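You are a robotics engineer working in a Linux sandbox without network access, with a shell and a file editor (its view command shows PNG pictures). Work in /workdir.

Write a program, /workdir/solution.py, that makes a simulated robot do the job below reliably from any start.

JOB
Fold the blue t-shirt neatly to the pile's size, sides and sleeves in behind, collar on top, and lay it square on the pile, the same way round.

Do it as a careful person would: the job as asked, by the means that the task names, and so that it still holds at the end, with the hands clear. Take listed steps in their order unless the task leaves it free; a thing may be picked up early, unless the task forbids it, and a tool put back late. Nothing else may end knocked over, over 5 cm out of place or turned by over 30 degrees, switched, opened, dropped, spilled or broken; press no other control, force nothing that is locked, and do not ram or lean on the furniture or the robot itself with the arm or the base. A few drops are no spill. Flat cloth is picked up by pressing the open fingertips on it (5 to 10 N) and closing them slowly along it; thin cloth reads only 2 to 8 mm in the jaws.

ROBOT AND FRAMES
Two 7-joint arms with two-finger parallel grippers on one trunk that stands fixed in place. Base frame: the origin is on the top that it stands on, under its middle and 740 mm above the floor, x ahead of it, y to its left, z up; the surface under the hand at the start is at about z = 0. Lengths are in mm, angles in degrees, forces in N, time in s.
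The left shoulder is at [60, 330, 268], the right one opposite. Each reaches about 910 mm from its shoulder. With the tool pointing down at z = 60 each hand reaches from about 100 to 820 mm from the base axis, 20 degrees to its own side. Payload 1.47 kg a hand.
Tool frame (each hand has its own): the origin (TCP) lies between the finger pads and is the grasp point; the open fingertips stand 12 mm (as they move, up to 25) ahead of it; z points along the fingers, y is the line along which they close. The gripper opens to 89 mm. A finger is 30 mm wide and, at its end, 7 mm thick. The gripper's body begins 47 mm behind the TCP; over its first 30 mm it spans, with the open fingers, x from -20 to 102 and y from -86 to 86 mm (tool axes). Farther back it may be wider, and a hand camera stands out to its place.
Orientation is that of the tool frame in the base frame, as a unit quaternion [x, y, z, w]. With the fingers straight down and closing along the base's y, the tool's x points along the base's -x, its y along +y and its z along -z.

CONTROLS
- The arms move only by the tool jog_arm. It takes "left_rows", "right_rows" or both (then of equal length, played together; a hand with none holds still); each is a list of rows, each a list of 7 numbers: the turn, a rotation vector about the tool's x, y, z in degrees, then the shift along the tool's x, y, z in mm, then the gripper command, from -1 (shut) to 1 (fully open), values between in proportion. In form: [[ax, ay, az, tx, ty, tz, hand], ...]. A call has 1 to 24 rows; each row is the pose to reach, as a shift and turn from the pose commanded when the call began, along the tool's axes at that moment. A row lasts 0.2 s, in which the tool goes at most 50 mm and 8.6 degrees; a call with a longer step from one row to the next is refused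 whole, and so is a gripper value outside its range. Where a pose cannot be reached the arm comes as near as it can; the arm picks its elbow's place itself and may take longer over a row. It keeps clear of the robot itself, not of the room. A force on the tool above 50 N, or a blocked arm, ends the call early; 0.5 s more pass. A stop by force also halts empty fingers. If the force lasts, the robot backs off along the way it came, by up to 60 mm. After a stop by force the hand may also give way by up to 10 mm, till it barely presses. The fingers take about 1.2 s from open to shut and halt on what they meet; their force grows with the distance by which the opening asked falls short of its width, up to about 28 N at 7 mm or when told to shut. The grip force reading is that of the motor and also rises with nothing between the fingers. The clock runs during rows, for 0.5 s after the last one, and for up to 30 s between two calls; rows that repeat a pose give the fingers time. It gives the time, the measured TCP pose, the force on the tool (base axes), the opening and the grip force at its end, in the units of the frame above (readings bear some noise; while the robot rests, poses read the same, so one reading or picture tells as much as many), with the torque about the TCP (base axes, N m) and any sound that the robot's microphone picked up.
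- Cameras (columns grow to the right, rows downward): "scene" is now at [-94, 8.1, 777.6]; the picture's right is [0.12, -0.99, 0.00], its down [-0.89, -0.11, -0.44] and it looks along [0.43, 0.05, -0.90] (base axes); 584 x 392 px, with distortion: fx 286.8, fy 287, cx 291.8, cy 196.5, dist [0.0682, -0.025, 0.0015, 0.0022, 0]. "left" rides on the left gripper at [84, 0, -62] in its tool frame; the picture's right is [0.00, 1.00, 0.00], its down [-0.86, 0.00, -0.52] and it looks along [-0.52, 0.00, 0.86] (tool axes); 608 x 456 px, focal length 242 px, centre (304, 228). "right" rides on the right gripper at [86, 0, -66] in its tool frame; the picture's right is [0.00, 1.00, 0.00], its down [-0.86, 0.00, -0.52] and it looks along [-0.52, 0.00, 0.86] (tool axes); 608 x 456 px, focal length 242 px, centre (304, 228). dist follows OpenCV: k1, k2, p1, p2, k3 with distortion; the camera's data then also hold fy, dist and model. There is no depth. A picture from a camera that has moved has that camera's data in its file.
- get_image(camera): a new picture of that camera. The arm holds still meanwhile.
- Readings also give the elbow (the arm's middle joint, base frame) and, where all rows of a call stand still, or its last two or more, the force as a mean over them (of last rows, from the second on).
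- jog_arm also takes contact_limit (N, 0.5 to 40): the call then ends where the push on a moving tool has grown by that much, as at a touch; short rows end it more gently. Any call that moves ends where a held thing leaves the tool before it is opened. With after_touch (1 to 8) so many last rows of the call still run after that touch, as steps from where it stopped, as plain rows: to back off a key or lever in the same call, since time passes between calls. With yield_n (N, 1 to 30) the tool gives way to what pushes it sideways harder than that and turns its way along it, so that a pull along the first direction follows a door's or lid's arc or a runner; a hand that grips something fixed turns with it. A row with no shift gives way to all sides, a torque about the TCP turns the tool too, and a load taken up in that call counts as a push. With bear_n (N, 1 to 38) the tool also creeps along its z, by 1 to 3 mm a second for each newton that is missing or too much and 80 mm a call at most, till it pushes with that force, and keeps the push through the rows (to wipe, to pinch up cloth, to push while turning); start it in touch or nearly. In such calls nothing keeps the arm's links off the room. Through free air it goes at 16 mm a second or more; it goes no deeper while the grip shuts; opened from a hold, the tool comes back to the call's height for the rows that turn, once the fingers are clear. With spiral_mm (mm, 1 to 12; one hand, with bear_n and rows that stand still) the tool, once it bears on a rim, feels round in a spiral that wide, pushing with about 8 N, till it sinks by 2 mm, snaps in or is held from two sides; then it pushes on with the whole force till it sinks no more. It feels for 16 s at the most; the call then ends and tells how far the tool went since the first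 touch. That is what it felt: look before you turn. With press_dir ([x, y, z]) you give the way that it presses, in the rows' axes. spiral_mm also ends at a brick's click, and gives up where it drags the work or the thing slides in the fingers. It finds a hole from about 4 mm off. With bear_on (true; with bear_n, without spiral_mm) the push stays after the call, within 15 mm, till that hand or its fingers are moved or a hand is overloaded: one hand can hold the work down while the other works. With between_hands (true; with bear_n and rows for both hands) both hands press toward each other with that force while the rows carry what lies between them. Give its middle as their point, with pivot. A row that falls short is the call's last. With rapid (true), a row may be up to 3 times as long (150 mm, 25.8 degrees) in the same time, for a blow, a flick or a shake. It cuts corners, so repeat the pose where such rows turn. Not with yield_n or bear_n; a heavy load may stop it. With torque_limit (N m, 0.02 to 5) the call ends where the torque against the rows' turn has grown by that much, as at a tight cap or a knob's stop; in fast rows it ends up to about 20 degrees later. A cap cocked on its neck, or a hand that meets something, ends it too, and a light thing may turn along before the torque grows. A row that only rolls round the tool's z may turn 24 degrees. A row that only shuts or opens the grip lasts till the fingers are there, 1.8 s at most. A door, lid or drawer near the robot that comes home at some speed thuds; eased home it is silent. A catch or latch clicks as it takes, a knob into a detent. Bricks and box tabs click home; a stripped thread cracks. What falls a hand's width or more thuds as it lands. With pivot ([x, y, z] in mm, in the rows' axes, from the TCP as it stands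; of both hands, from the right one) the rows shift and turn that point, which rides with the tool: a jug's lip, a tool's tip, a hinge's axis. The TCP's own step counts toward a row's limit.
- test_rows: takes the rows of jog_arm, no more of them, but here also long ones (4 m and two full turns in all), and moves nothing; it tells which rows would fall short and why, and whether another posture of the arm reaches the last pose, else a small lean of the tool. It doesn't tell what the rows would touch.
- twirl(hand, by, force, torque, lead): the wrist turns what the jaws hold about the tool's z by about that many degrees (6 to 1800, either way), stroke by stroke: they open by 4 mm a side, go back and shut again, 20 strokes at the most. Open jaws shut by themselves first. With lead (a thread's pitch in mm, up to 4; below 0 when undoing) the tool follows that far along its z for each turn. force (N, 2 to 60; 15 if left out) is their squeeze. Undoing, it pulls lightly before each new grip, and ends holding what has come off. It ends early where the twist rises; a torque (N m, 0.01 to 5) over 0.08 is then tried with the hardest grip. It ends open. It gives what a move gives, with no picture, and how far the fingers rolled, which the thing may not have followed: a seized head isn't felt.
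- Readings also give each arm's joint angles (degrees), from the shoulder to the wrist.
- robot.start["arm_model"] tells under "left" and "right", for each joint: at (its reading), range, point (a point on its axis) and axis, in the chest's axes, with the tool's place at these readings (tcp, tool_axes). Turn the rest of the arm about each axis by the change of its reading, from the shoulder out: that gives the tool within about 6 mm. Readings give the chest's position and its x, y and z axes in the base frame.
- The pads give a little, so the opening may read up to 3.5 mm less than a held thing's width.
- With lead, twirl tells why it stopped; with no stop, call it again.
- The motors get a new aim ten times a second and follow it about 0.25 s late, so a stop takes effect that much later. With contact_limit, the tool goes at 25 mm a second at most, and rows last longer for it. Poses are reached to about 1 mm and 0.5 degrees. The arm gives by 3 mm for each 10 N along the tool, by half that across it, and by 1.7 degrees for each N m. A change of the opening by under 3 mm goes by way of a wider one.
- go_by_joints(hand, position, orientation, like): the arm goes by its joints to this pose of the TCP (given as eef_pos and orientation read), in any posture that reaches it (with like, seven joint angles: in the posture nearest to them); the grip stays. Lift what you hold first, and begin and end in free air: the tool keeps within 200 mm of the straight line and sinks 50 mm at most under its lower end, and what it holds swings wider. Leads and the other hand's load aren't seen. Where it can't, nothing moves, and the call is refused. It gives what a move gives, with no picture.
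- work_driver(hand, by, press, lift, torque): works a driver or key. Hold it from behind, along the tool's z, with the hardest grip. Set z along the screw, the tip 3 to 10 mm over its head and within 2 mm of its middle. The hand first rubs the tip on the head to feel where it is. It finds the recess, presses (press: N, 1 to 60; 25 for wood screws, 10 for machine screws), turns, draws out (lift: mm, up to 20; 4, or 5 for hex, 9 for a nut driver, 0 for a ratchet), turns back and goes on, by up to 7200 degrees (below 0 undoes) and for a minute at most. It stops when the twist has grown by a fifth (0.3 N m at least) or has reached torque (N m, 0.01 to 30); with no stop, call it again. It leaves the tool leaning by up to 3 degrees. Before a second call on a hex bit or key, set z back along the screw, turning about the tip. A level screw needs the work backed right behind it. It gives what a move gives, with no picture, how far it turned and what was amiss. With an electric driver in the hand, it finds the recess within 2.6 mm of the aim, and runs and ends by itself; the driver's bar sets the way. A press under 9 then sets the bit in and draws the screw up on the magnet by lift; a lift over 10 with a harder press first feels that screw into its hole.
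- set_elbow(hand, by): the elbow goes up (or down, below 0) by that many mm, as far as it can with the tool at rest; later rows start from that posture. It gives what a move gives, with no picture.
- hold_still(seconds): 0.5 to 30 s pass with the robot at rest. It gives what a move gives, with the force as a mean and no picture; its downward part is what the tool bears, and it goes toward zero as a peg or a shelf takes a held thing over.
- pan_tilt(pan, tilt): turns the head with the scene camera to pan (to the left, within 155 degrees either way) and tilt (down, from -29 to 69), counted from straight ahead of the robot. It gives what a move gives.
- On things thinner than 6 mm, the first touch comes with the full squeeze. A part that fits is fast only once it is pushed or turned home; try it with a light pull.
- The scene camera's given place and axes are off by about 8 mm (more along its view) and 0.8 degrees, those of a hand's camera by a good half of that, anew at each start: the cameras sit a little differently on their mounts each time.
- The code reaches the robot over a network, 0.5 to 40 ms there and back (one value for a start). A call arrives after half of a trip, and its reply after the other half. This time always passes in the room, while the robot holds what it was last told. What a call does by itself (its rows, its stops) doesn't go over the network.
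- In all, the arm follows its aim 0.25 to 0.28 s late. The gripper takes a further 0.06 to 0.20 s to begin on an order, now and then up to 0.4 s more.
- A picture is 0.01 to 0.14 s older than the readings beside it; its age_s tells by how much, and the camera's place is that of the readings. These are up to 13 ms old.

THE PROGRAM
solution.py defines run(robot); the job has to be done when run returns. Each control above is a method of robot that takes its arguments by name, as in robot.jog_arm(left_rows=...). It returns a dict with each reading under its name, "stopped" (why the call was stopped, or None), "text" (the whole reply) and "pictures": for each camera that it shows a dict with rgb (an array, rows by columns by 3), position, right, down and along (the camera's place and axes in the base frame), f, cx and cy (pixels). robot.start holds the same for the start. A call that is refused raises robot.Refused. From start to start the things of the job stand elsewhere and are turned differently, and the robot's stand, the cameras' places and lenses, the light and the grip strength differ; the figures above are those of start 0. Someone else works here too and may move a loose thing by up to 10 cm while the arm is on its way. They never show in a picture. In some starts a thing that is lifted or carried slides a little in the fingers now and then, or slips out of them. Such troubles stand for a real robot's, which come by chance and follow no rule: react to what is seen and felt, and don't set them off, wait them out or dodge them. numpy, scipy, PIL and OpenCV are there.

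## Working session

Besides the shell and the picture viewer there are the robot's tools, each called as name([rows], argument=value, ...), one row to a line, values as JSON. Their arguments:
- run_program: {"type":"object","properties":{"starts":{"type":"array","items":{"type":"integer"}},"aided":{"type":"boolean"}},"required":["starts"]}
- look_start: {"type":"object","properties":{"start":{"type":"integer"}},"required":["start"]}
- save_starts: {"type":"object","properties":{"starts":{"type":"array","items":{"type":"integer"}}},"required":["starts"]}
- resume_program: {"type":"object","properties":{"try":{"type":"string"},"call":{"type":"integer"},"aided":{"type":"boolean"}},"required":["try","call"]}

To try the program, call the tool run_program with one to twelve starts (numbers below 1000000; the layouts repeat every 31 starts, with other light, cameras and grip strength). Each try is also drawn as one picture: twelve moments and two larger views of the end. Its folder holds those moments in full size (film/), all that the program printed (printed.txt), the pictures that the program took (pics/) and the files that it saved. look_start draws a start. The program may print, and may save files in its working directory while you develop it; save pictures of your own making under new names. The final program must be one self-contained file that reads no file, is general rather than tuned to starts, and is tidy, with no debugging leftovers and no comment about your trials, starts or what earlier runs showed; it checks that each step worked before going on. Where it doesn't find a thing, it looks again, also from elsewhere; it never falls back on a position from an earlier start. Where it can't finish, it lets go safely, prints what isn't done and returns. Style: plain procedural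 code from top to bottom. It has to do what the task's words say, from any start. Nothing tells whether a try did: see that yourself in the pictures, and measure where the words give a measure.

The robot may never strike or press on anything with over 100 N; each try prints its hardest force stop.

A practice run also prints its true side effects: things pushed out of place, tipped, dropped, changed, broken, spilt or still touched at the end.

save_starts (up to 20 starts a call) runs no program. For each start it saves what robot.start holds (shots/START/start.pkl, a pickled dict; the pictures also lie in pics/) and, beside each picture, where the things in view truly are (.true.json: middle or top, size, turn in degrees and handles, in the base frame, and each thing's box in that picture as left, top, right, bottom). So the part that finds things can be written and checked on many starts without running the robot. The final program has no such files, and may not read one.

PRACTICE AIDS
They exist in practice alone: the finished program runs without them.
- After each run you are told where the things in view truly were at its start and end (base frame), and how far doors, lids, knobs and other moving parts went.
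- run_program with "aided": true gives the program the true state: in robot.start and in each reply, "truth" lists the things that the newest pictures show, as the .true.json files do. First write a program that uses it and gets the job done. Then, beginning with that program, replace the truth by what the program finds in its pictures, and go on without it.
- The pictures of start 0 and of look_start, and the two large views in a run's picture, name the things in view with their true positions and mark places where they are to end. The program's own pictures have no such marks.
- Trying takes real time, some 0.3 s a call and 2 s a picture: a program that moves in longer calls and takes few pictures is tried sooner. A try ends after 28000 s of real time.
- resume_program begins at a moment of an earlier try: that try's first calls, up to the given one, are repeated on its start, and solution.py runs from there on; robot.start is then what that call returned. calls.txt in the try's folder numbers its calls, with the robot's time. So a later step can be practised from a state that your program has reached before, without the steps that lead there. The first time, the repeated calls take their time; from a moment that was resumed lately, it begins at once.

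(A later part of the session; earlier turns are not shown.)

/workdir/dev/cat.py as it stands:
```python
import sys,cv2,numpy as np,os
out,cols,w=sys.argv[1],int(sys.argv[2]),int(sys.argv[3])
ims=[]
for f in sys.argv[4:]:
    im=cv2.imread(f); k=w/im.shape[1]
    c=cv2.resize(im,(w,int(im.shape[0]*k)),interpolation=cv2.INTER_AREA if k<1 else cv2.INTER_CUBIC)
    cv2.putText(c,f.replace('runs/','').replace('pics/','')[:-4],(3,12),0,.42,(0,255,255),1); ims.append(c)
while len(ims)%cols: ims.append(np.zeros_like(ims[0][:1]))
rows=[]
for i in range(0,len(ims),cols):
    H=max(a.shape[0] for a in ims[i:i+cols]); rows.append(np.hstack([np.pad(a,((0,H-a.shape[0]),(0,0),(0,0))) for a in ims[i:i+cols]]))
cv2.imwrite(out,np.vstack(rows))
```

View /workdir/m1.png

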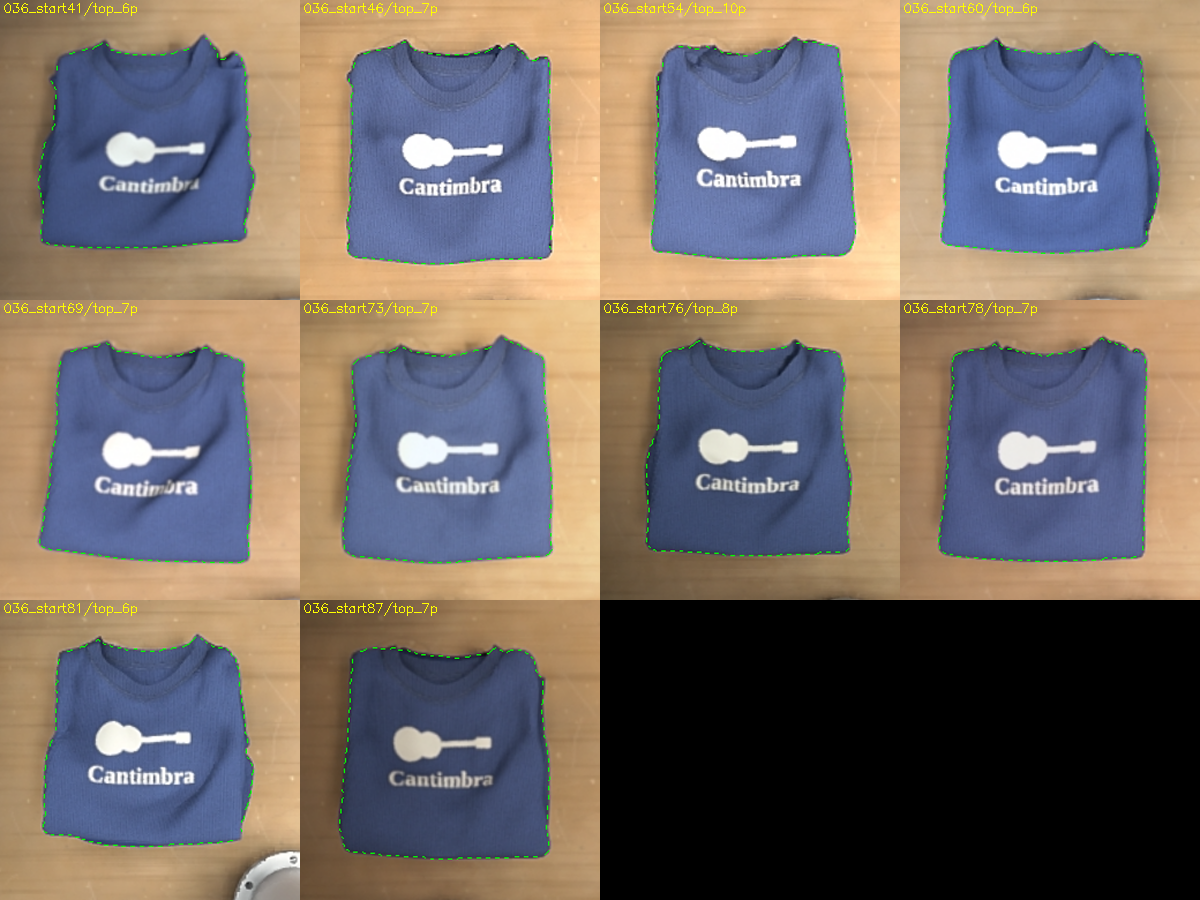

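```bash
cd /workdir && wc -l dev/main.py && cat dev/main.py | sed -n 1,420p
```

```text
658 dev/main.py
"""Folds the t-shirt to the pile's size and lays it on the pile.

The shirt is turned face down, its sides are folded in, the collar half is laid over the hem half,
and both hands carry the folded shirt to the pile. Lengths are in mm, angles in degrees.
"""
from contextlib import suppress

import cv2
import numpy as np
from scipy import ndimage
from scipy.optimize import least_squares
from scipy.spatial import cKDTree
from scipy.spatial.transform import Rotation

HANDS = ("left", "right")
SIDE = {"left": 1, "right": -1}
ARM_BASE = {"left": np.array([60, 330]), "right": np.array([60, -330])}
DOWN = Rotation.from_quat([0, 1, 0, 0])
TIP = 25.0            # from the TCP to the tips of the shut fingers
OPEN = 89.0
PRESS = 7.0           # N on the cloth while pinching
HOLDING = (1.2, 16)   # the openings that mean cloth between shut fingers
PRINT = 400           # least area of white that counts as the shirt's print
POSE = ("x", "y", "z", "yaw", "pitch", "roll", "grip")
MAP_X, MAP_Y = np.arange(0.0, 800.0), np.arange(-450.0, 720.0)
GRID = np.stack(np.meshgrid(MAP_X, MAP_Y, indexing="ij"), -1)
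TRIES = 4

readings = {}         # the robot's newest readings
aim = {}              # each hand's commanded fingertip pose, laid out as in POSE
room = {}             # how far ahead the wall is, and how far ahead the hands may work
mounts = {}           # each hand camera's mount error: shift and turn in its own axes


class Trouble(Exception):
    """Something did not go as it should."""


def tries(failure):
    """Counts the attempts at something, and gives up when they are used up."""
    yield from range(TRIES)
    raise Trouble(failure)


# ---------------------------------------------------------------- moving

def attitude(yaw, pitch, roll):
    """Fingers down and closing along y at zero; pitch points them ahead, roll to the left."""
    lean = Rotation.from_rotvec([roll, -pitch, 0], degrees=True)
    return lean * Rotation.from_euler("z", yaw, degrees=True) * DOWN


def tool(hand):
    return np.array(readings[hand + "_eef_pos"], float), Rotation.from_quat(readings[hand + "_orientation"])


def heading(vector):
    return np.degrees(np.arctan2(vector[1], vector[0]))


def unit(angle):
    return np.array([np.cos(np.radians(angle)), np.sin(np.radians(angle))])


def measured_pose(hand, yaw_near):
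    position, turn = tool(hand)
    fingers = turn.apply([0, 0, 1])
    axis = np.cross([0, 0, -1], fingers)
    lean = axis / max(np.linalg.norm(axis), 1e-9) * np.arccos(np.clip(-fingers[2], -1, 1))
    yaw = heading((Rotation.from_rotvec(lean).inv() * turn).apply([-1, 0, 0]))
    yaw += 360 * round((yaw_near - yaw) / 360)
    return np.r_[position + TIP * fingers, yaw, -np.degrees(lean[1]), np.degrees(lean[0])]


def row_to(hand, pose):
    position, turn = tool(hand)
    goal = attitude(*pose[3:6])
    shift = turn.inv().apply(pose[:3] - TIP * goal.apply([0, 0, 1]) - position)
    grip = np.clip(2 * pose[6] / OPEN - 1, -1, 1)
    return np.r_[(turn.inv() * goal).as_rotvec(degrees=True), shift, grip].tolist()


def play(robot, tracks, **options):
    """Runs each hand through its list of poses, one pose a row."""
    count = len(next(iter(tracks.values())))
    size = int(np.ceil(count / np.ceil(count / 20)))
    for first in range(0, count, size):
        part = {hand: track[first:first + size] for hand, track in tracks.items()}
        rows = {hand + "_rows": [row_to(hand, pose) for pose in poses] for hand, poses in part.items()}
        readings.update(robot.jog_arm(**rows, **options))
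        problem = readings["stopped"]
        for hand, poses in part.items():
            aim[hand] = np.array(poses[-1])
            actual = measured_pose(hand, aim[hand][3])
            if options:
                aim[hand][2] = actual[2]
            if np.linalg.norm(actual[:3] - aim[hand][:3]) > 12:
                problem = problem or f"the {hand} hand fell short of its aim"
        if problem:
            for hand in part:
                aim[hand][:6] = measured_pose(hand, aim[hand][3])
            raise Trouble(problem)


def to(place=(), **fields):
    """A waypoint; what it leaves out stays as it was."""
    return dict(zip("xy", place), **fields)


def move(robot, ways, step=40.0, **options):
    """Takes each hand through its waypoints, in step with the other."""
    now = {hand: aim[hand] for hand in ways}
    tracks = {hand: [] for hand in ways}
    for waypoints in zip(*ways.values()):
        goal = {hand: np.array([point.get(name, old) for name, old in zip(POSE, now[hand])], float)
                for hand, point in zip(ways, waypoints)}
        needed = [max(np.linalg.norm(change[:3]) / step, np.linalg.norm(change[3:6]) / 7.0)
                  for change in (goal[hand] - now[hand] for hand in ways)]
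        count = max(1, int(np.ceil(max(needed))))
        for hand in ways:
            tracks[hand] += [np.r_[pose[:6], goal[hand][6]] for pose in np.linspace(now[hand], goal[hand], count + 1)[1:]]
        now = goal
    play(robot, tracks, **options)


def move_both(robot, way, step=40.0):
    """Moves both hands along way(side), with side 1 for the left hand and -1 for the right."""
    move(robot, {hand: way(SIDE[hand]) for hand in HANDS}, step)


def lean(hand, place, pitch=0):
    """The pitch nearest to the given one that keeps the wrist off the wall's ledges and off the arm's own base."""
    ahead, aside = place - ARM_BASE[hand]
    least = np.clip((place[0] - room["wall"] + 140) / 170, -1, 0.4)
    most = np.clip((ahead - np.sqrt(max(225 ** 2 - aside ** 2, 0))) / 300, -0.4, 1)
    return np.clip(pitch, *np.degrees(np.arcsin([least, most])))


def holding(hand):
    return HOLDING[0] < readings[hand + "_grip_width"] < HOLDING[1]


def go_clear(robot, left_yaw=0, right_yaw=0):
    """Lifts and parts the open hands, then sets each arm elbow up with its hand at the given yaw."""
    move(robot, {hand: [to(z=max(aim[hand][2], 130)), to((400, s * max(s * aim[hand][1], 200)), z=260, pitch=0, roll=0, grip=OPEN)]
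                 for hand, s in SIDE.items()})
    for (hand, s), yaw in zip(SIDE.items(), (left_yaw, right_yaw)):
        for place in ((400, 200 * s), (440, 240 * s), (380, 270 * s)):
            bearing = s * heading(place - ARM_BASE[hand])
            try:
                readings.update(robot.go_by_joints(
                    hand=hand, position=[*place, 260 + TIP], orientation=attitude(yaw, 0, 0).as_quat().tolist(),
                    like=[-bearing, -30, 0, 135, 0, 70, s * yaw - bearing - 175]))
            except robot.Refused:
                continue
            aim[hand] = np.r_[measured_pose(hand, yaw), OPEN]
            break
        else:
            raise Trouble(f"the {hand} arm found no way into its working posture")


# ---------------------------------------------------------------- seeing

def disc(radius):
    return cv2.getStructuringElement(cv2.MORPH_ELLIPSE, (2 * radius + 1, 2 * radius + 1))


def grow(mask, radius):
    return cv2.dilate(mask.astype(np.uint8), disc(radius)) > 0


def trim(mask, radius):
    return cv2.morphologyEx(mask.astype(np.uint8), cv2.MORPH_OPEN, disc(radius)) > 0


def look(robot, hand):
    """A picture from a hand's camera, with the blue cloth and the bare wood marked."""
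    picture = robot.get_image(camera=hand)["pictures"][hand]
    red, green, blue = cv2.GaussianBlur(picture["rgb"].astype(np.float32), (0, 0), 0.7).transpose(2, 0, 1)
    rows, columns = np.indices(red.shape)
    across, down = np.abs(columns - picture["cx"]) / picture["f"], (rows - picture["cy"]) / picture["f"]
    past_fingers = (down < 0.08) | ((across < (readings[hand + "_grip_width"] - 26) / 220) & (down < 0.6))

    hue, depth = (blue - red) / (blue + red + 6), (blue - green) / (blue + green + 6)
    warm = (hue < -0.08) & (red > 60) & past_fingers
    hue -= np.median(hue[warm]) if warm.mean() > 0.03 else -0.23
    depth -= np.median(depth[warm]) if warm.mean() > 0.03 else -0.14
    cloth = grow(trim((hue > 0.37) & (depth > 0.22), 1), 2) & (hue > 0.23) & past_fingers
    wood = grow(trim((hue < 0.11) & (red > 45), 1), 2) & (hue <= 0.23) & past_fingers
    return dict(picture, hand=hand, cloth=cloth, wood=wood, grey=green)


def camera_pose(view, mount=None):
    """The camera's place and its axes (as columns), with the error of its mount taken out."""
    mount = mounts[view["hand"]] if mount is None else mount
    axes = np.array([view["right"], view["down"], view["along"]]).T
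    return view["position"] + axes @ mount[:3], axes @ Rotation.from_rotvec(mount[3:], degrees=True).as_matrix()


def to_plane(view, pixels, z, mount=None):
    place, axes = camera_pose(view, mount)
    rays = np.c_[(pixels - [view["cx"], view["cy"]]) / view["f"], np.ones(len(pixels))] @ axes.T
    return place[:2] + rays[:, :2] * (z - place[2]) / np.minimum(rays[:, 2:], -1e-3)


def from_above(view, layer, z):
    """A layer of the picture, laid on the level plane at height z; one cell is a square millimetre."""
    place, axes = camera_pose(view)
    lens = np.array([[view["f"], 0, view["cx"]], [0, view["f"], view["cy"]], [0, 0, 1]])
    plane = np.array([[0, 1, MAP_X[0] - place[0]], [1, 0, MAP_Y[0] - place[1]], [0, 0, z - place[2]]])
    flat = cv2.warpPerspective(view[layer].astype(np.float32), lens @ axes.T @ plane, (len(MAP_Y), len(MAP_X)),
                               flags=cv2.INTER_LINEAR | cv2.WARP_INVERSE_MAP)
    return flat * ((GRID - place[:2]) @ axes[:2, 2] + (z - place[2]) * axes[2, 2] > 0)


def seen(views, layer, z):
    return np.any([from_above(view, layer, z) > 0.5 for view in views], 0)


def patches(views, z, least=12000):
    """The pieces of cloth, largest first: where some camera sees cloth and none sees wood."""
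    cloth = ndimage.binary_fill_holes(seen(views, "cloth", z) & ~seen(views, "wood", z))
    labels, count = ndimage.label(trim(cloth, 3))
    sizes = np.bincount(labels.ravel(), minlength=count + 1)[1:]
    return [labels == index + 1 for index in np.argsort(-sizes) if sizes[index] >= least]


def at(mask, points):
    cells = np.clip(np.round(points - GRID[0, 0]).astype(int), 0, np.array(mask.shape) - 1)
    return mask[cells[..., 0], cells[..., 1]]


def edge_pixels(view):
    """Points on the border between cloth and wood, and the points one pixel further along it."""
    here, further = [np.zeros((0, 2))], [np.zeros((0, 2))]
    by_wood = grow(view["wood"], 1) & ~grow(~view["wood"] & ~view["cloth"], 3)
    for contour in cv2.findContours(view["cloth"].astype(np.uint8), cv2.RETR_EXTERNAL, cv2.CHAIN_APPROX_NONE)[0]:
        contour = contour[:, 0]
        line = ndimage.gaussian_filter1d(contour.astype(float), 1.5, axis=0, mode="wrap")
        along = np.roll(line, -2, 0) - np.roll(line, 2, 0)
        along /= np.linalg.norm(along, axis=1, keepdims=True) + 1e-9
        line += 0.5 * along[:, ::-1] * [-1, 1]
        good = by_wood[contour[:, 1], contour[:, 0]]
        here.append(line[good])
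        further.append((line + along)[good])
    return np.vstack(here), np.vstack(further)


def calibrate(views, shirt, z=2.0):
    """Finds the cameras' mount errors from the flat shirt's outline, which has to agree in all views."""
    around, edges = grow(shirt, 20), []
    for view in views:
        here, further = edge_pixels(view)
        good = at(around, to_plane(view, here, z))
        if good.sum() > 60:
            edges.append((view, here[good], further[good]))

    def outlines(errors, which=1):
        trial = dict(zip(HANDS, errors.reshape(2, 6)))
        return [to_plane(edge[0], edge[which], z, trial[edge[0]["hand"]]) for edge in edges]

    def misfit(errors):
        lines = outlines(errors)
        gaps = [((lines[a][i] - lines[b][j]) * normal).sum(1) for a, i, b, j, normal in pairs]
        return np.concatenate(gaps + [errors / np.tile([3, 3, 7, 0.4, 0.4, 0.4], 2)])

    errors = np.zeros(12)
    for gate in (20, 10, 5, 4):
        lines, pairs = outlines(errors), []
        for b, further in enumerate(outlines(errors, 2)):
            normals = (further - lines[b])[:, ::-1] * [1, -1]
            normals /= np.linalg.norm(normals, axis=1, keepdims=True) + 1e-9
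            for a in range(b):
                gap, nearest = cKDTree(lines[b]).query(lines[a])
                good = np.flatnonzero(gap < gate)[::4]
                pairs.append((a, good, b, nearest[good], normals[nearest[good]]))
        fit = least_squares(misfit, errors, loss="soft_l1", f_scale=1.5)
        errors = fit.x
    mounts.update(zip(HANDS, errors.reshape(2, 6)))
    return np.median(np.abs(fit.fun))


# ---------------------------------------------------------------- measuring
# A shape is a piece of cloth in its own frame: v runs along it from its one end, u to the left of its middle line.

def spot(shape, v, u):
    return shape["origin"] + v * unit(shape["angle"]) + u * unit(shape["angle"] + 90)


def own(shape, points):
    """The v and u of points given in the base frame."""
    offset = points - shape["origin"]
    return offset @ unit(shape["angle"]), offset @ unit(shape["angle"] + 90)


def side_edge(shape, side, v, half=8):
    """How far the cloth reaches to that side of the middle line at v."""
    band = np.abs(shape["v"] - v) <= half
    if not band.any():
        raise Trouble("the shirt's outline is not as expected")
    return (side * shape["u"][band]).max()


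def end_edge(shape, u, half=3):
    """How far the cloth reaches along v at u."""
    band = np.abs(shape["u"] - u) <= half
    if not band.any():
        raise Trouble("the shirt's outline is not as expected")
    return shape["v"][band].max()


def measure(mask, angle, straight=(0.05, 0.5), known=None):
    """Lays a frame on the cloth, along the middle of the given part of its length; angle is a first guess.

    With known, a side and its edge from an earlier measure, the frame follows that edge alone.
    """
    points = GRID[mask]
    shape = dict(mask=mask, origin=points.mean(0), angle=angle, area=len(points))
    for again in (True, True, True, False):
        v, u = own(shape, points)
        start = np.percentile(v, 0.3) - 1
        shape.update(origin=spot(shape, start, 0), v=v - start, u=u, length=v.max() - start)
        stations = np.linspace(*straight, 12) * shape["length"]
        edges = {side: np.array([side_edge(shape, side, v, 1) for v in stations]) for side in (1, -1)}
        shape.update(edges=edges, width=np.median(edges[1] + edges[-1]))
        if again:
            middles = known[0] * (edges[known[0]] - known[1]) if known else (edges[1] - edges[-1]) / 2
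            line = least_squares(lambda p: p[0] + p[1] * stations - middles, [0, 0], loss="soft_l1").x
            shape.update(origin=spot(shape, 0, line[0]), angle=shape["angle"] + np.degrees(np.arctan(line[1])))
    return shape


def overhangs(shirt, side, line):
    """The sleeve and the side seam, as far as they stand out past the fold line: v and u to pinch, and how far to wipe."""
    reach = np.where(shirt["v"] > shirt["length"] / 2, side * shirt["u"], 0)
    sleeve = shirt["v"][reach > reach.max() - 3].mean() - 10, reach.max(), 35, 65
    seam = 32, side_edge(shirt, side, 32), 27, 30
    return [(v, edge - min(bite, (edge - line) / 2), wipe) for v, edge, bite, wipe in (sleeve, seam) if edge > line + 25]


def size_error(shape, other):
    return max(abs(shape[size] - other[size]) for size in ("length", "width"))


def collar_direction(mask):
    """The shirt's line of symmetry, taken toward the end with the sleeves."""
    points = GRID[mask][::40]
    middle, best = points.mean(0), (-1, 0)
    for angle in range(-180, 180, 3):
        v, u = own(dict(origin=middle, angle=angle), points)
        if v[np.abs(u) > 0.8 * np.abs(u).max()].mean() > 0:
            best = max(best, (at(mask, points - 2 * np.outer(u, unit(angle + 90))).mean(), angle))
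    return best[1]


def print_area(view, mask, z):
    """How much of that piece of cloth is far lighter than the rest."""
    inner, grey = ~grow(~mask, 12), from_above(view, "grey", z)
    plain = grey[inner & seen([view], "cloth", z)]
    return (grey[inner] > 1.5 * np.median(plain)).sum() if len(plain) else 0


def survey(robot, shift=0):
    """Looks down on the work place with both cameras."""
    go_clear(robot)
    move_both(robot, lambda s: [to((room["far"] - 150 - shift, 115 * s), z=330 + shift / 2, pitch=-22)])
    return [look(robot, hand) for hand in HANDS]


def find_shirt(robot, pile, z=3):
    """The shirt's outline on the table, and whether its print is on top."""
    views = []
    for shift in (0, 90):
        views += survey(robot, shift)
        found = [mask for mask in patches(views, z) if not at(mask, pile["middle"])]
        if found:
            border = grow(found[0], 6) & ~grow(found[0], 3)
            if seen(views, "wood", z)[border].mean() > 0.9 or shift:
                return found[0], max(print_area(view, found[0], z) for view in views) > PRINT
    raise Trouble("the shirt is not to be seen on the table")


def first_look(robot):
    """Looks at the table from several sides. Gives the shirt's outline, the pile's place and the table's far edge."""
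    for attempt in tries("the shirt and the pile were not both found"):
        mounts.update({hand: np.zeros(6) for hand in HANDS})
        room["far"] = 550
        views = survey(robot, 30 * attempt)
        for yaw in (180, 270):
            go_clear(robot, yaw, -yaw)
            views += [look(robot, hand) for hand in HANDS]
        found = patches(views, 2)
        if len(found) >= 2 and calibrate(views, found[0]) < 1.5:
            found = patches(views, 2)
            wood = seen(views, "wood", 0)[:, np.abs(MAP_Y) < 120].mean(1)
            if len(found) >= 2:
                room["wall"] = MAP_X[wood > 0.6].max()
                room["far"] = min(580, room["wall"] - 100)
                return found[0], GRID[found[1]].mean(0)


def look_from_above(robot, place, aside=0):
    move(robot, {"left": [to(place + [50, -aside], z=290, yaw=0, pitch=-22, roll=0, grip=OPEN)]})
    return look(robot, "left")


def find_pile(robot, guess):
    """The top of the pile: its height from two pictures, then its outline from straight above."""
    go_clear(robot)
    for attempt in tries("the pile was not found"):
        beside, above = look_from_above(robot, guess, 140), look_from_above(robot, guess)
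        found = patches([above], 40, 20000)
        if not found:
            guess = guess + 60 * unit(120 * attempt)
            continue
        mask = min(found, key=lambda mask: np.linalg.norm(GRID[mask].mean(0) - guess))
        inner = ~grow(~mask, 25)
        heights = np.arange(10.0, 160.0, 2.0)
        match = [np.corrcoef(*(from_above(view, "grey", z)[inner] for view in (beside, above)))[0, 1] for z in heights]
        top = heights[np.nanargmax(match)]
```

```bash
cd /workdir && cat dev/main.py | sed -n 420,1000p
```

```text
        top = heights[np.nanargmax(match)]
        mask = max(patches([above], top - 8, 0), key=lambda other: (other & mask).sum())
        middle, size, angle = cv2.minAreaRect(GRID[mask].astype(np.float32))
        quarters = round(angle / 90)
        length, width = size[::-1] if quarters % 2 else size
        if np.linalg.norm(middle - guess) < 35 and np.nanmax(match) > 0.6:
            return dict(middle=np.array(middle), angle=angle - 90 * quarters, length=length, width=width, top=top, mask=mask)
        guess = np.array(middle)


def has_moved(robot, mask, z=1):
    """Whether the hand cameras now see bare wood where the cloth was."""
    views = [look(robot, hand) for hand in HANDS]
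    return trim(seen(views, "wood", z) & ~grow(~mask, 8), 3).sum() > 300


# ---------------------------------------------------------------- handling cloth

def pinch(robot, grasps, mask, opening=40, height=8, tilt=0):
    """Pinches the cloth's edge. A hand's grasp is (place of the inner finger, way out over the edge, yaw).

    The tilt brings the outer finger down to the table when the inner one stands on several layers.
    """
    def above(hand, z, aside=0):
        place, outward, yaw = grasps[hand]
        place = place + outward * (opening / 2 + aside)
        pitch = lean(hand, place, -tilt * outward[0])
        back = max(z - 50, 0) * np.tan(np.radians(pitch))
        return to(place - [back, 0], z=z, yaw=yaw, pitch=pitch, roll=-tilt * outward[1], grip=opening)

    hands = list(grasps)
    move(robot, {hand: [above(hand, 130, tilt), above(hand, height + 35)] for hand in hands})
    if has_moved(robot, mask):
        raise Trouble("the shirt has been moved")
    for attempt in tries("a pinch took no cloth"):
        move(robot, {hand: [above(hand, height)] for hand in hands})
        play(robot, {hand: [aim[hand]] * 3 for hand in hands}, bear_n=PRESS + attempt)
        closing = {hand: np.r_[grasps[hand][1] * opening / 2, 0, 0, 0, 0, opening] for hand in hands}
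        play(robot, {hand: [aim[hand] - part * closing[hand] for part in (0.2, 0.4, 0.6, 0.8, 1, 1, 1)] for hand in hands},
             bear_n=PRESS + attempt)
        hands = [hand for hand in grasps if not holding(hand)]
        if not hands:
            return
        tilt, opening = min(tilt + 5, 20), opening + 4
        move(robot, {hand: [to(z=height + 25), above(hand, height + 25), to(), to()] for hand in hands}, 15)


def carry(robot, ways, step=20.0):
    move(robot, ways, step)
    if not all(holding(hand) for hand in ways):
        raise Trouble("the cloth slipped out of a hand")


def let_go(robot):
    """Sets down whatever the hands hold, opens them and lifts them off the cloth."""
    if any(holding(hand) for hand in HANDS):
        with suppress(Trouble):
            move(robot, {hand: [to(z=min(aim[hand][2], 20))] for hand in HANDS if holding(hand)}, 20, contact_limit=4)
    for way in (lambda hand: [to(grip=max(aim[hand][6], 40)), to(), to(), to()], lambda hand: [to(z=max(aim[hand][2], 150))]):
        with suppress(Trouble):
            move(robot, {hand: way(hand) for hand in HANDS}, 15)


def try_to(robot, action, *arguments):
    """Runs one handling step. On trouble the hands let go, and the next look shows what came of it."""
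    try:
        action(robot, *arguments)
    except (Trouble, robot.Refused) as trouble:
        print(f"Trouble in {action.__name__}: {trouble}")
        let_go(robot)


def arch(start, end, rise, land):
    """Waypoints that take a pinched edge over to the other side of a fold."""
    return [to(start + (end - start) * (1 - np.cos(turn)) / 2, z=2 + rise * np.sin(turn) + (land - 2) * turn / np.pi)
            for turn in np.linspace(0, np.pi, 13)[1:]]


def turn_over(robot, shirt, pile):
    """Lifts the shirt by its shoulders and lays it face down beside the pile, the hem toward the far edge."""
    middle = min(0, pile["middle"][1] - pile["width"] / 2 - shirt["u"].max() - 55)
    far, u = room["far"], shirt["width"] / 2 + 5
    v = (end_edge(shirt, u) + end_edge(shirt, -u)) / 2 - 34
    go_clear(robot, 90, -90)
    pinch(robot, {hand: (spot(shirt, v, u * s), unit(shirt["angle"]), shirt["angle"] + 90 * s) for hand, s in SIDE.items()},
          shirt["mask"])
    carry(robot, {hand: [to(spot(shirt, v - 30, u * s), z=95), to((far - 220, middle + u * s), z=v - 30, yaw=90 * s, pitch=0),
                         to(x=far - 130, z=v + 65), to(x=far, pitch=15)] for hand, s in SIDE.items()}, 25)
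    u -= 5
    end = far - v - 38
    carry(robot, {hand: [to(y=middle + u * s, z=v + 20), to(x=far - 60, z=v - 35, pitch=20), to(x=end + 145, z=130),
                         to(x=end + 55, z=35, pitch=15), to(x=end, z=10, pitch=0)] for hand, s in SIDE.items()})
    # A brisk stroke of the opening fingers unrolls the pinched shoulders.
    stroke = {hand: [np.array([end - back, middle + (u - inward) * s]) for back, inward in ((42, 5), (80, 15))] for hand, s in SIDE.items()}
    move(robot, {hand: [to(grip=50), to(first, z=11, pitch=lean(hand, first)), to(last, z=19, pitch=lean(hand, last)), to(z=55),
                        to(x=end - 15, z=130, pitch=0)] for hand, (first, last) in stroke.items()}, 48)


def smooth_collar(robot, shirt, length, height):
    """Strokes a collar that lies folded back outward, while the other hand holds the shirt down."""
    yaw = shirt["angle"] % 360 - 180
    hold, start = spot(shirt, 45, 0), spot(shirt, length - 190, 0)
    go_clear(robot, 180, 0)
    move(robot, {"left": [to((hold[0], 130), z=200, yaw=yaw + 180), to(hold, z=80), to(z=0)]})
    play(robot, {"left": [aim["left"]] * 4}, bear_n=8, bear_on=True)
    move(robot, {"right": [to((start[0], start[1] - 100), z=150, yaw=yaw), to(start, z=80, grip=80), to(z=height)]})
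    try:
        move(robot, {"right": [to(spot(shirt, length + 10, 0))]}, 20, contact_limit=4)
    except Trouble:
        move(robot, {"right": [to(start)]}, 20)    # going back frees a finger that has caught
    move(robot, {"right": [to(z=70), to(spot(shirt, length - 90, 0), z=130), to((300, -200))]})


def fold_side(robot, shirt, side, line):
    """Folds one side in, by the sleeve and the side seam; line is the fold's distance from the middle line."""
    outward, yaw = side * unit(shirt["angle"] + 90), shirt["angle"] % 360 - 180
    holds = dict(zip(HANDS if outward[1] > 0 else HANDS[::-1], overhangs(shirt, side, line)))
    starts = {hand: spot(shirt, v, side * u) for hand, (v, u, _) in holds.items()}
    ends = {hand: spot(shirt, v, side * (2 * line - u)) for hand, (v, u, _) in holds.items()}
    go_clear(robot)
    move(robot, {hand: [to(x=starts[hand][0], z=200) if hand in holds else to(y=350 * s)] for hand, s in SIDE.items()})
    pinch(robot, {hand: (starts[hand], outward, yaw) for hand in holds}, shirt["mask"])
    carry(robot, {hand: arch(starts[hand], ends[hand], 0.7 * (u - line), 21) for hand, (_, u, _) in holds.items()})
    move(robot, {hand: [to(grip=36), to(), to(ends[hand] - wipe * outward, z=25), to(z=130)] for hand, (_, _, wipe) in holds.items()}, 20)
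    move(robot, {hand: [to(y=200 * SIDE[hand], z=200)] for hand in holds})


def fold_in_half(robot, strip):
    """Lays the collar half over the hem half, so that it covers the hem."""
    apart, cover = 66, 22
    middle = (side_edge(strip, 1, strip["length"] - 60) - side_edge(strip, -1, strip["length"] - 60)) / 2
    v = (end_edge(strip, middle + apart) + end_edge(strip, middle - apart)) / 2 - 32
    starts = {hand: spot(strip, v, middle - apart * s) for hand, s in SIDE.items()}
    ends = {hand: spot(strip, strip["length"] - v - cover, -apart * s) for hand, s in SIDE.items()}
    outward, yaw = unit(strip["angle"]), strip["angle"] % 360 - 180
    go_clear(robot, 270, -270)
    pinch(robot, {hand: (starts[hand], outward, yaw + 270 * s) for hand, s in SIDE.items()}, strip["mask"], tilt=6)
    carry(robot, {hand: [dict(point, pitch=0, roll=0) for point in arch(starts[hand], ends[hand], 90, 20)] for hand in HANDS})
    wipe = {hand: [(ends[hand] - by * outward, z) for by, z in ((32, 22), (44, 45), (-10, 130))] for hand in HANDS}
    move(robot, {hand: [to(grip=36), to(), to()] + [to(place, z=z, pitch=lean(hand, place)) for place, z in wipe[hand]]
                 for hand in HANDS}, 20)


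def lay_on_pile(robot, packet, pile):
    """Carries the folded shirt by its sides, near the collar, and lays it on the pile from the fold onward."""
    v, yaw = packet["length"] - 58, {"left": 180, "right": 0}
    u = {hand: (side_edge(packet, s, v, 12) - 32) * s for hand, s in SIDE.items()}
    place, top = dict(origin=pile["middle"] - packet["length"] / 2 * unit(pile["angle"]), angle=pile["angle"]), pile["top"]
    # The right hand leans more where it has far to reach, and where its camera comes near the left arm.
    roll = {"left": -18, "right": np.interp(np.linalg.norm(spot(place, v, u["right"]) - ARM_BASE["right"]), [640, 800], [18, 35])}
    pitch = np.interp(place["origin"][0], [140, 190], [-32, -15])

    def hang_over():
        carry(robot, {hand: [to(spot(place, 90, u[hand]), z=max(top + v + 55, 230), yaw=place["angle"] + yaw[hand], pitch=pitch,
                                roll=roll[hand])] for hand in HANDS}, 25)

    go_clear(robot, yaw["left"], yaw["right"])
    pinch(robot, {hand: (spot(packet, v, u[hand] - 2 * s), s * unit(packet["angle"] + 90), packet["angle"] + yaw[hand])
                  for hand, s in SIDE.items()}, packet["mask"], opening=48, height=14, tilt=18)
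    carry(robot, {hand: [to(spot(packet, v - back, u[hand]), z=z) for back, z in ((10, 60), (60, 150), (110, 200), (130, 250))]
                  for hand in HANDS})
    hang_over()
    if has_moved(robot, pile["mask"], top - 8):
        print("The pile has been moved; the shirt goes back on the table for a new look.")
        place = dict(origin=np.array([room["far"] - 240, packet["origin"][1]]), angle=0)
        top, pitch, roll["right"] = 0, -15, 18
        hang_over()
    way = ((35, v + 25, 1), (40, v - 10, 1), (v - 55, v - 50, 0.67), (v - 15, 50, 0.2), (v, 13, 0))
    carry(robot, {hand: [to(spot(place, along, u[hand]), z=top + z, pitch=part * pitch) for along, z, part in way] for hand in HANDS}, 15)
    move(robot, {hand: [to(spot(place, v, u[hand] + 15 * s), grip=40), to(), to(spot(place, v, u[hand] + 30 * s), z=top + 70),
                        to(z=250)] for hand, s in SIDE.items()}, 15)
    move(robot, {"right": [to((400, min(aim["right"][1], -100)), roll=0)]})


# ---------------------------------------------------------------- the job

def fold_and_stack(robot):
    # Turn the shirt face down.
    for _ in tries("the shirt could not be turned face down, and is not folded"):
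        mask, pile_place = first_look(robot)
        pile = find_pile(robot, pile_place)
        flat = measure(mask, collar_direction(mask))
        try_to(robot, turn_over, flat, pile)
        mask, face_up = find_shirt(robot, pile)
        if not face_up:
            break

    # Make it lie at its full length.
    shirt, allowed = measure(mask, 180), 22
    attempts = tries("the shirt does not lie flat, and is not folded")
    while min(end_edge(shirt, 50, 12), end_edge(shirt, -50, 12)) < flat["length"] - allowed:
        try_to(robot, smooth_collar, shirt, flat["length"], (9, 6, 13, 8)[next(attempts)])
        shirt = measure(find_shirt(robot, pile)[0], 180)
        allowed += 5

    # Fold the sides and sleeves in, to the pile's width.
    line = pile["width"] / 2 + 2
    for side in (-1, 1):
        attempts = tries("a side of the shirt is not folded in")
        while overhangs(shirt, side, line):
            next(attempts)
            try_to(robot, fold_side, shirt, side, line)
            shirt = measure(find_shirt(robot, pile)[0], shirt["angle"], known=(-side, shirt["edges"][-side]))

    # Fold it in half, collar on top.
    mask = shirt["mask"]
    for _ in tries("the shirt is not folded in half"):
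        try_to(robot, fold_in_half, measure(mask, 180, (0.05, 0.85)))
        mask, face_up = find_shirt(robot, pile, 10)
        packet = measure(mask, 0, (0.1, 0.9))
        if packet["length"] < 0.8 * flat["length"]:
            break
    if not face_up or size_error(packet, pile) > 45:
        raise Trouble("the shirt is not folded to the pile's size with its front up, and is left beside the pile")

    # Lay it on the pile.
    for _ in tries("the folded shirt is not on the pile"):
        pile = find_pile(robot, pile["middle"])
        try_to(robot, lay_on_pile, packet, pile)
        stack = find_pile(robot, pile["middle"])
        if stack["top"] > pile["top"] + 10:
            break
        packet = measure(find_shirt(robot, stack, 10)[0], 0, (0.1, 0.9))
    if np.linalg.norm(stack["middle"] - pile["middle"]) > 20 or abs(stack["angle"] - pile["angle"]) > 10 or size_error(stack, pile) > 35:
        raise Trouble("the shirt is on the pile, but not square with it")


def run(robot):
    readings.update(robot.start)
    for hand in HANDS:
        aim[hand] = np.r_[measured_pose(hand, 0), OPEN]
    try:
        fold_and_stack(robot)
        print("The shirt is folded and lies on the pile.")
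    except (Trouble, robot.Refused, ValueError) as trouble:
        print("Not done:", trouble)
        let_go(robot)
    with suppress(Trouble, robot.Refused):
        go_clear(robot)
```

```bash
cd /workdir && ls runs | tail -12 && cat runs/036_start54/printed.txt && cat dev/wrap.py && ls runs/036_start54/pics | tail -40 && cat dev/res.py && cat dev/x1.py
```

```text
034_start61
035_start41
036_start41
036_start46
036_start54
036_start60
036_start69
036_start73
036_start76
036_start78
036_start81
036_start87
Trouble in lay_on_pile: the shirt has been moved
The shirt is folded and lies on the pile.


# ================= development wrapper
import pickle, traceback
_D = dict(n=0, views=[], log=[])
_look, _find_shirt, _find_pile, _pinch, _first, _run, _moved = look, find_shirt, find_pile, pinch, first_look, run, has_moved
def _log(*a): _D['log'].append(' '.join(str(x) for x in a))
def _i(a): return str(np.round(a).astype(int).tolist()).replace(' ', '')
class _Spy:
    def __init__(s, r): s.r = r
    def __getattr__(s, k):
        f = getattr(s.r, k)
        if k in ('start', 'Refused'): return f
        def g(**kw):
            out = f(**kw)
            if k == 'get_image': _D['truth'] = out.get('truth')
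            if 'left_joint angles' in out: _D.setdefault('j', []).append(f"{out['time_s']} {k[:3]} " + ' '.join(_i(out[h + '_eef_pos']) + _i(out[h + '_joint angles']) + f"w{out[h + '_grip_width']}" for h in HANDS))
            if out.get('stopped'): _log('STOP', k, out['text'][-200:].replace('\n', ' '))
            return out
        return g
def look(robot, hand):
    v = _look(robot, hand); _D['views'].append(v); return v
def _truth():
    for t in _D.get('truth') or []:
        if t['name'] == 'blue t-shirt': return f"T own{_i(t['own_corners'])} neck{_i(t['neck'])} top{t['top_z']} cor{_i(np.array(t['corners'])[:, :2])} c{_i(t['centre'])}"
    return ''
def _save(name, view, z, mask, box):
    im = np.dstack([from_above(dict(view, c=view['rgb'][..., k]), 'c', z) for k in (2, 1, 0)]).astype(np.uint8)
    im[mask & grow(~mask, 1) & ((GRID.sum(-1) // 4) % 2 == 0)] = (0, 255, 0)
    x0, x1, y0, y1 = box
    im = im[(MAP_X >= x0) & (MAP_X < x1)][:, (MAP_Y >= y0) & (MAP_Y < y1)][::-1, ::-1]
    cv2.imwrite(f"top_{_D['n']}{name}.png", im); _D['n'] += 1
def first_look(robot):
    out = _first(robot); pickle.dump(dict(mounts), open('mounts.pkl', 'wb')); s = measure(out[0], collar_direction(out[0]))
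    _log('first', _i(s['origin']), round(s['angle'], 1), _i([s['length'], s['width'], s['area']]), 'far', room['far'], *[m.round(1) for m in mounts.values()]); return out
def find_shirt(robot, pile, z=3, **k):
    out = _find_shirt(robot, pile, z, **k); _save('s', _D['views'][-2], z, out[0], (100, 600, -260, 260))
    r = cv2.minAreaRect(GRID[out[0]].astype('f4'))
    _log('shirt', _D['n'] - 1, _i(r[0]), _i(r[1]), round(r[2], 1), 'area', out[0].sum(), 'white', out[1], _truth()); return out
def find_pile(robot, guess):
    p = _find_pile(robot, guess); m = np.round(guess)
    _save('p', _D['views'][-1], p['top'] - 8, p['mask'], (m[0] - 130, m[0] + 130, m[1] - 130, m[1] + 130))
    _log('pile', _D['n'] - 1, _i(p['middle']), round(p['angle'], 1), _i([p['length'], p['width'], p['top']]), _truth()); return p
def pinch(robot, *a, **k):
    try: return _pinch(robot, *a, **k)
    finally: _log('pinch', readings['time_s'], *[f"{_i(aim[h][:3])} w{readings[h + '_grip_width']}" for h in HANDS])
IDS = {(307, -30): 0, (316, -35): 1, (260, -2): 2, (328, -22): 3, (254, -27): 4, (323, -63): 5, (302, -44): 6, (315, 63): 7, (251, -33): 8, (334, -50): 9, (260, 80): 10, (315, -101): 11, (296, -57): 12, (316, -51): 13, (283, -14): 14, (293, -29): 15, (301, -21): 16, (306, 59): 17, (269, -26): 18, (276, 41): 19, (275, -44): 20, (278, -74): 21, (333, -36): 22, (285, -28): 23, (291, -56): 24, (301, -89): 25, (292, -28): 26, (257, -5): 27, (252, -63): 28, (312, -59): 29, (289, -40): 30}
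V = {}
def variant(i): pass
def run(robot):
    for t in robot.start.get('truth') or []:
        if t['name'] == 'blue t-shirt': variant(IDS.get((int(t['centre'][0]), int(t['centre'][1])), -1))
    try: _run(_Spy(robot))
    except Exception: print(traceback.format_exc()[-900:])
    finally:
        _log('end', *[f"{_i(aim[h])} {_i(readings[h + '_joint angles'])}" for h in HANDS])
        open('joints.txt', 'w').write('\n'.join(_D.get('j', [])) + '\n')
        open('log.txt', 'w').write('\n'.join(_D['log']) + '\n')
127_left.json
127_left.png
128_right.json
128_right.png
141_left.json
141_left.png
142_right.json
142_right.png
148_left.json
148_left.png
150_left.json
150_left.png
156_left.json
156_left.png
157_right.json
157_right.png
164_left.json
164_left.png
167_left.json
167_left.png
172_left.json
172_left.png
173_right.json
173_right.png
179_left.json
179_left.png
181_left.json
181_left.png
186_left.json
186_left.png
187_right.json
187_right.png
194_left.json
194_left.png
195_right.json
195_right.png
205_left.json
205_left.png
207_left.json
207_left.png


def _run(robot):
    readings.update(robot.hold_still(seconds=0.5))
    for hand, s in SIDE.items():
        p = tool(hand)[0]; w = readings[hand + '_grip_width']
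        aim[hand] = np.r_[measured_pose(hand, heading(p[:2] - ARM_BASE[hand]) + s * (readings[hand + '_joint angles'][6] + 175)), w if w > 16 else 0]
    room["far"] = 580; room["wall"] = 697
    mounts.update(zip(HANDS, np.array(MOUNTS, float).reshape(2, 6)))
    exp(robot)
_shots=[]
def snap(robot, cam='scene'):
    im=robot.get_image(camera=cam)['pictures'][cam]['rgb'][...,::-1]
    if cam=='scene': im=im[40:300,130:477]
    _shots.append(cv2.resize(np.ascontiguousarray(im),(420,315),interpolation=cv2.INTER_CUBIC))
    S=_shots+[np.zeros_like(_shots[0])]*(-len(_shots)%3)
    cv2.imwrite('snap.png',np.vstack([np.hstack(S[i:i+3]) for i in range(0,len(S),3)]))
MOUNTS=[0]*12
def F(t): print(t,readings['left_contact_force'],readings['right_contact_force'])
def exp(robot):
    starts={h:aim[h][:2].copy() for h in HANDS}; ends={'left':np.array([545,81.]),'right':np.array([550,-51.])}; outward=unit(182)
    carry(robot, {hand: [dict(point, pitch=0, roll=0) for point in arch(starts[hand], ends[hand], 90, 18)] for hand in HANDS})
    for k,way in enumerate([lambda h:[to()], lambda h:[to(grip=36),to()], lambda h:[to(ends[h]-30*outward,pitch=9,z=20)], lambda h:[to(ends[h]-60*outward,pitch=18)], lambda h:[to(z=60)], lambda h:[to(ends[h]+10*outward,z=130)]]):
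        move(robot,{h:way(h) for h in HANDS},20); F(k)
        if k!=4: snap(robot,'left'); snap(robot,'right')
```

```bash
cd /workdir && cat runs/036_start54/log.txt | cut -c1-220 | tail -12 && python dev/cat.py m1.png 2 608 runs/036_start54/pics/156_left.png runs/036_start54/pics/157_right.png runs/036_start54/pics/186_left.png runs/036_start54/pics/187_right.png
```

```text
pinch 157.4 [508,-126,2] w2.7 [250,-194,2] w3.6
shirt 4 [351,-3] [176,388] 87.0 area 63878 white False T own[[537,35,13],[534,-50,13],[244,39,22],[247,-32,17]] neck[169,2,2] top27.0 cor[[175,72],[177,-80],[537,-99],[546,71]] c[340,-4,7]
pinch 193.4 [203,66,4] w7.2 [198,-66,4] w4.3
shirt 5 [466,-9] [180,191] 90.0 area 31966 white True T own[[534,31,9],[530,-48,9],[486,32,10],[480,-49,13]] neck[552,-6,2] top41.0 cor[[538,83],[372,78],[372,-84],[547,-89]] c[459,-8,13]
pile 6 [286,384] 0.0 [191,173,56] T own[[534,31,9],[530,-48,9],[486,32,10],[480,-49,13]] neck[552,-6,2] top41.0 cor[[538,83],[372,78],[372,-84],[547,-89]] c[459,-8,13]
pinch 237.8 [506,71,49] w48.2 [504,-89,49] w47.8
pile 7 [286,383] 0.0 [191,174,56] T own[[534,31,9],[530,-48,9],[486,32,10],[480,-49,13]] neck[552,-6,2] top41.0 cor[[538,83],[372,78],[372,-84],[547,-89]] c[459,-8,13]
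shirt 8 [466,-9] [190,181] 0.5 area 31810 white True T own[[534,31,9],[530,-48,9],[486,32,10],[480,-49,13]] neck[552,-6,2] top41.0 cor[[538,83],[372,78],[372,-84],[547,-89]] c[459,-8,13]
pile 9 [286,383] 0.0 [191,174,56] T own[[534,31,9],[530,-48,9],[486,32,10],[480,-49,13]] neck[552,-6,2] top41.0 cor[[538,83],[372,78],[372,-84],[547,-89]] c[459,-8,13]
pinch 282.5 [505,47,8] w6.2 [504,-65,7] w6.4
pile 10 [285,383] 2.7 [190,178,84] T own[[344,413,70],[344,347,70],[297,417,69],[296,341,73]] neck[371,385,63] top99.0 cor[[365,455],[198,465],[196,303],[369,306]] c[277,380,75]
end [400,200,260,0,0,0,89] [23,-22,-2,129,-1,73,-158] [400,-200,260,0,0,0,89] [23,-22,-2,129,-1,73,-158]
```

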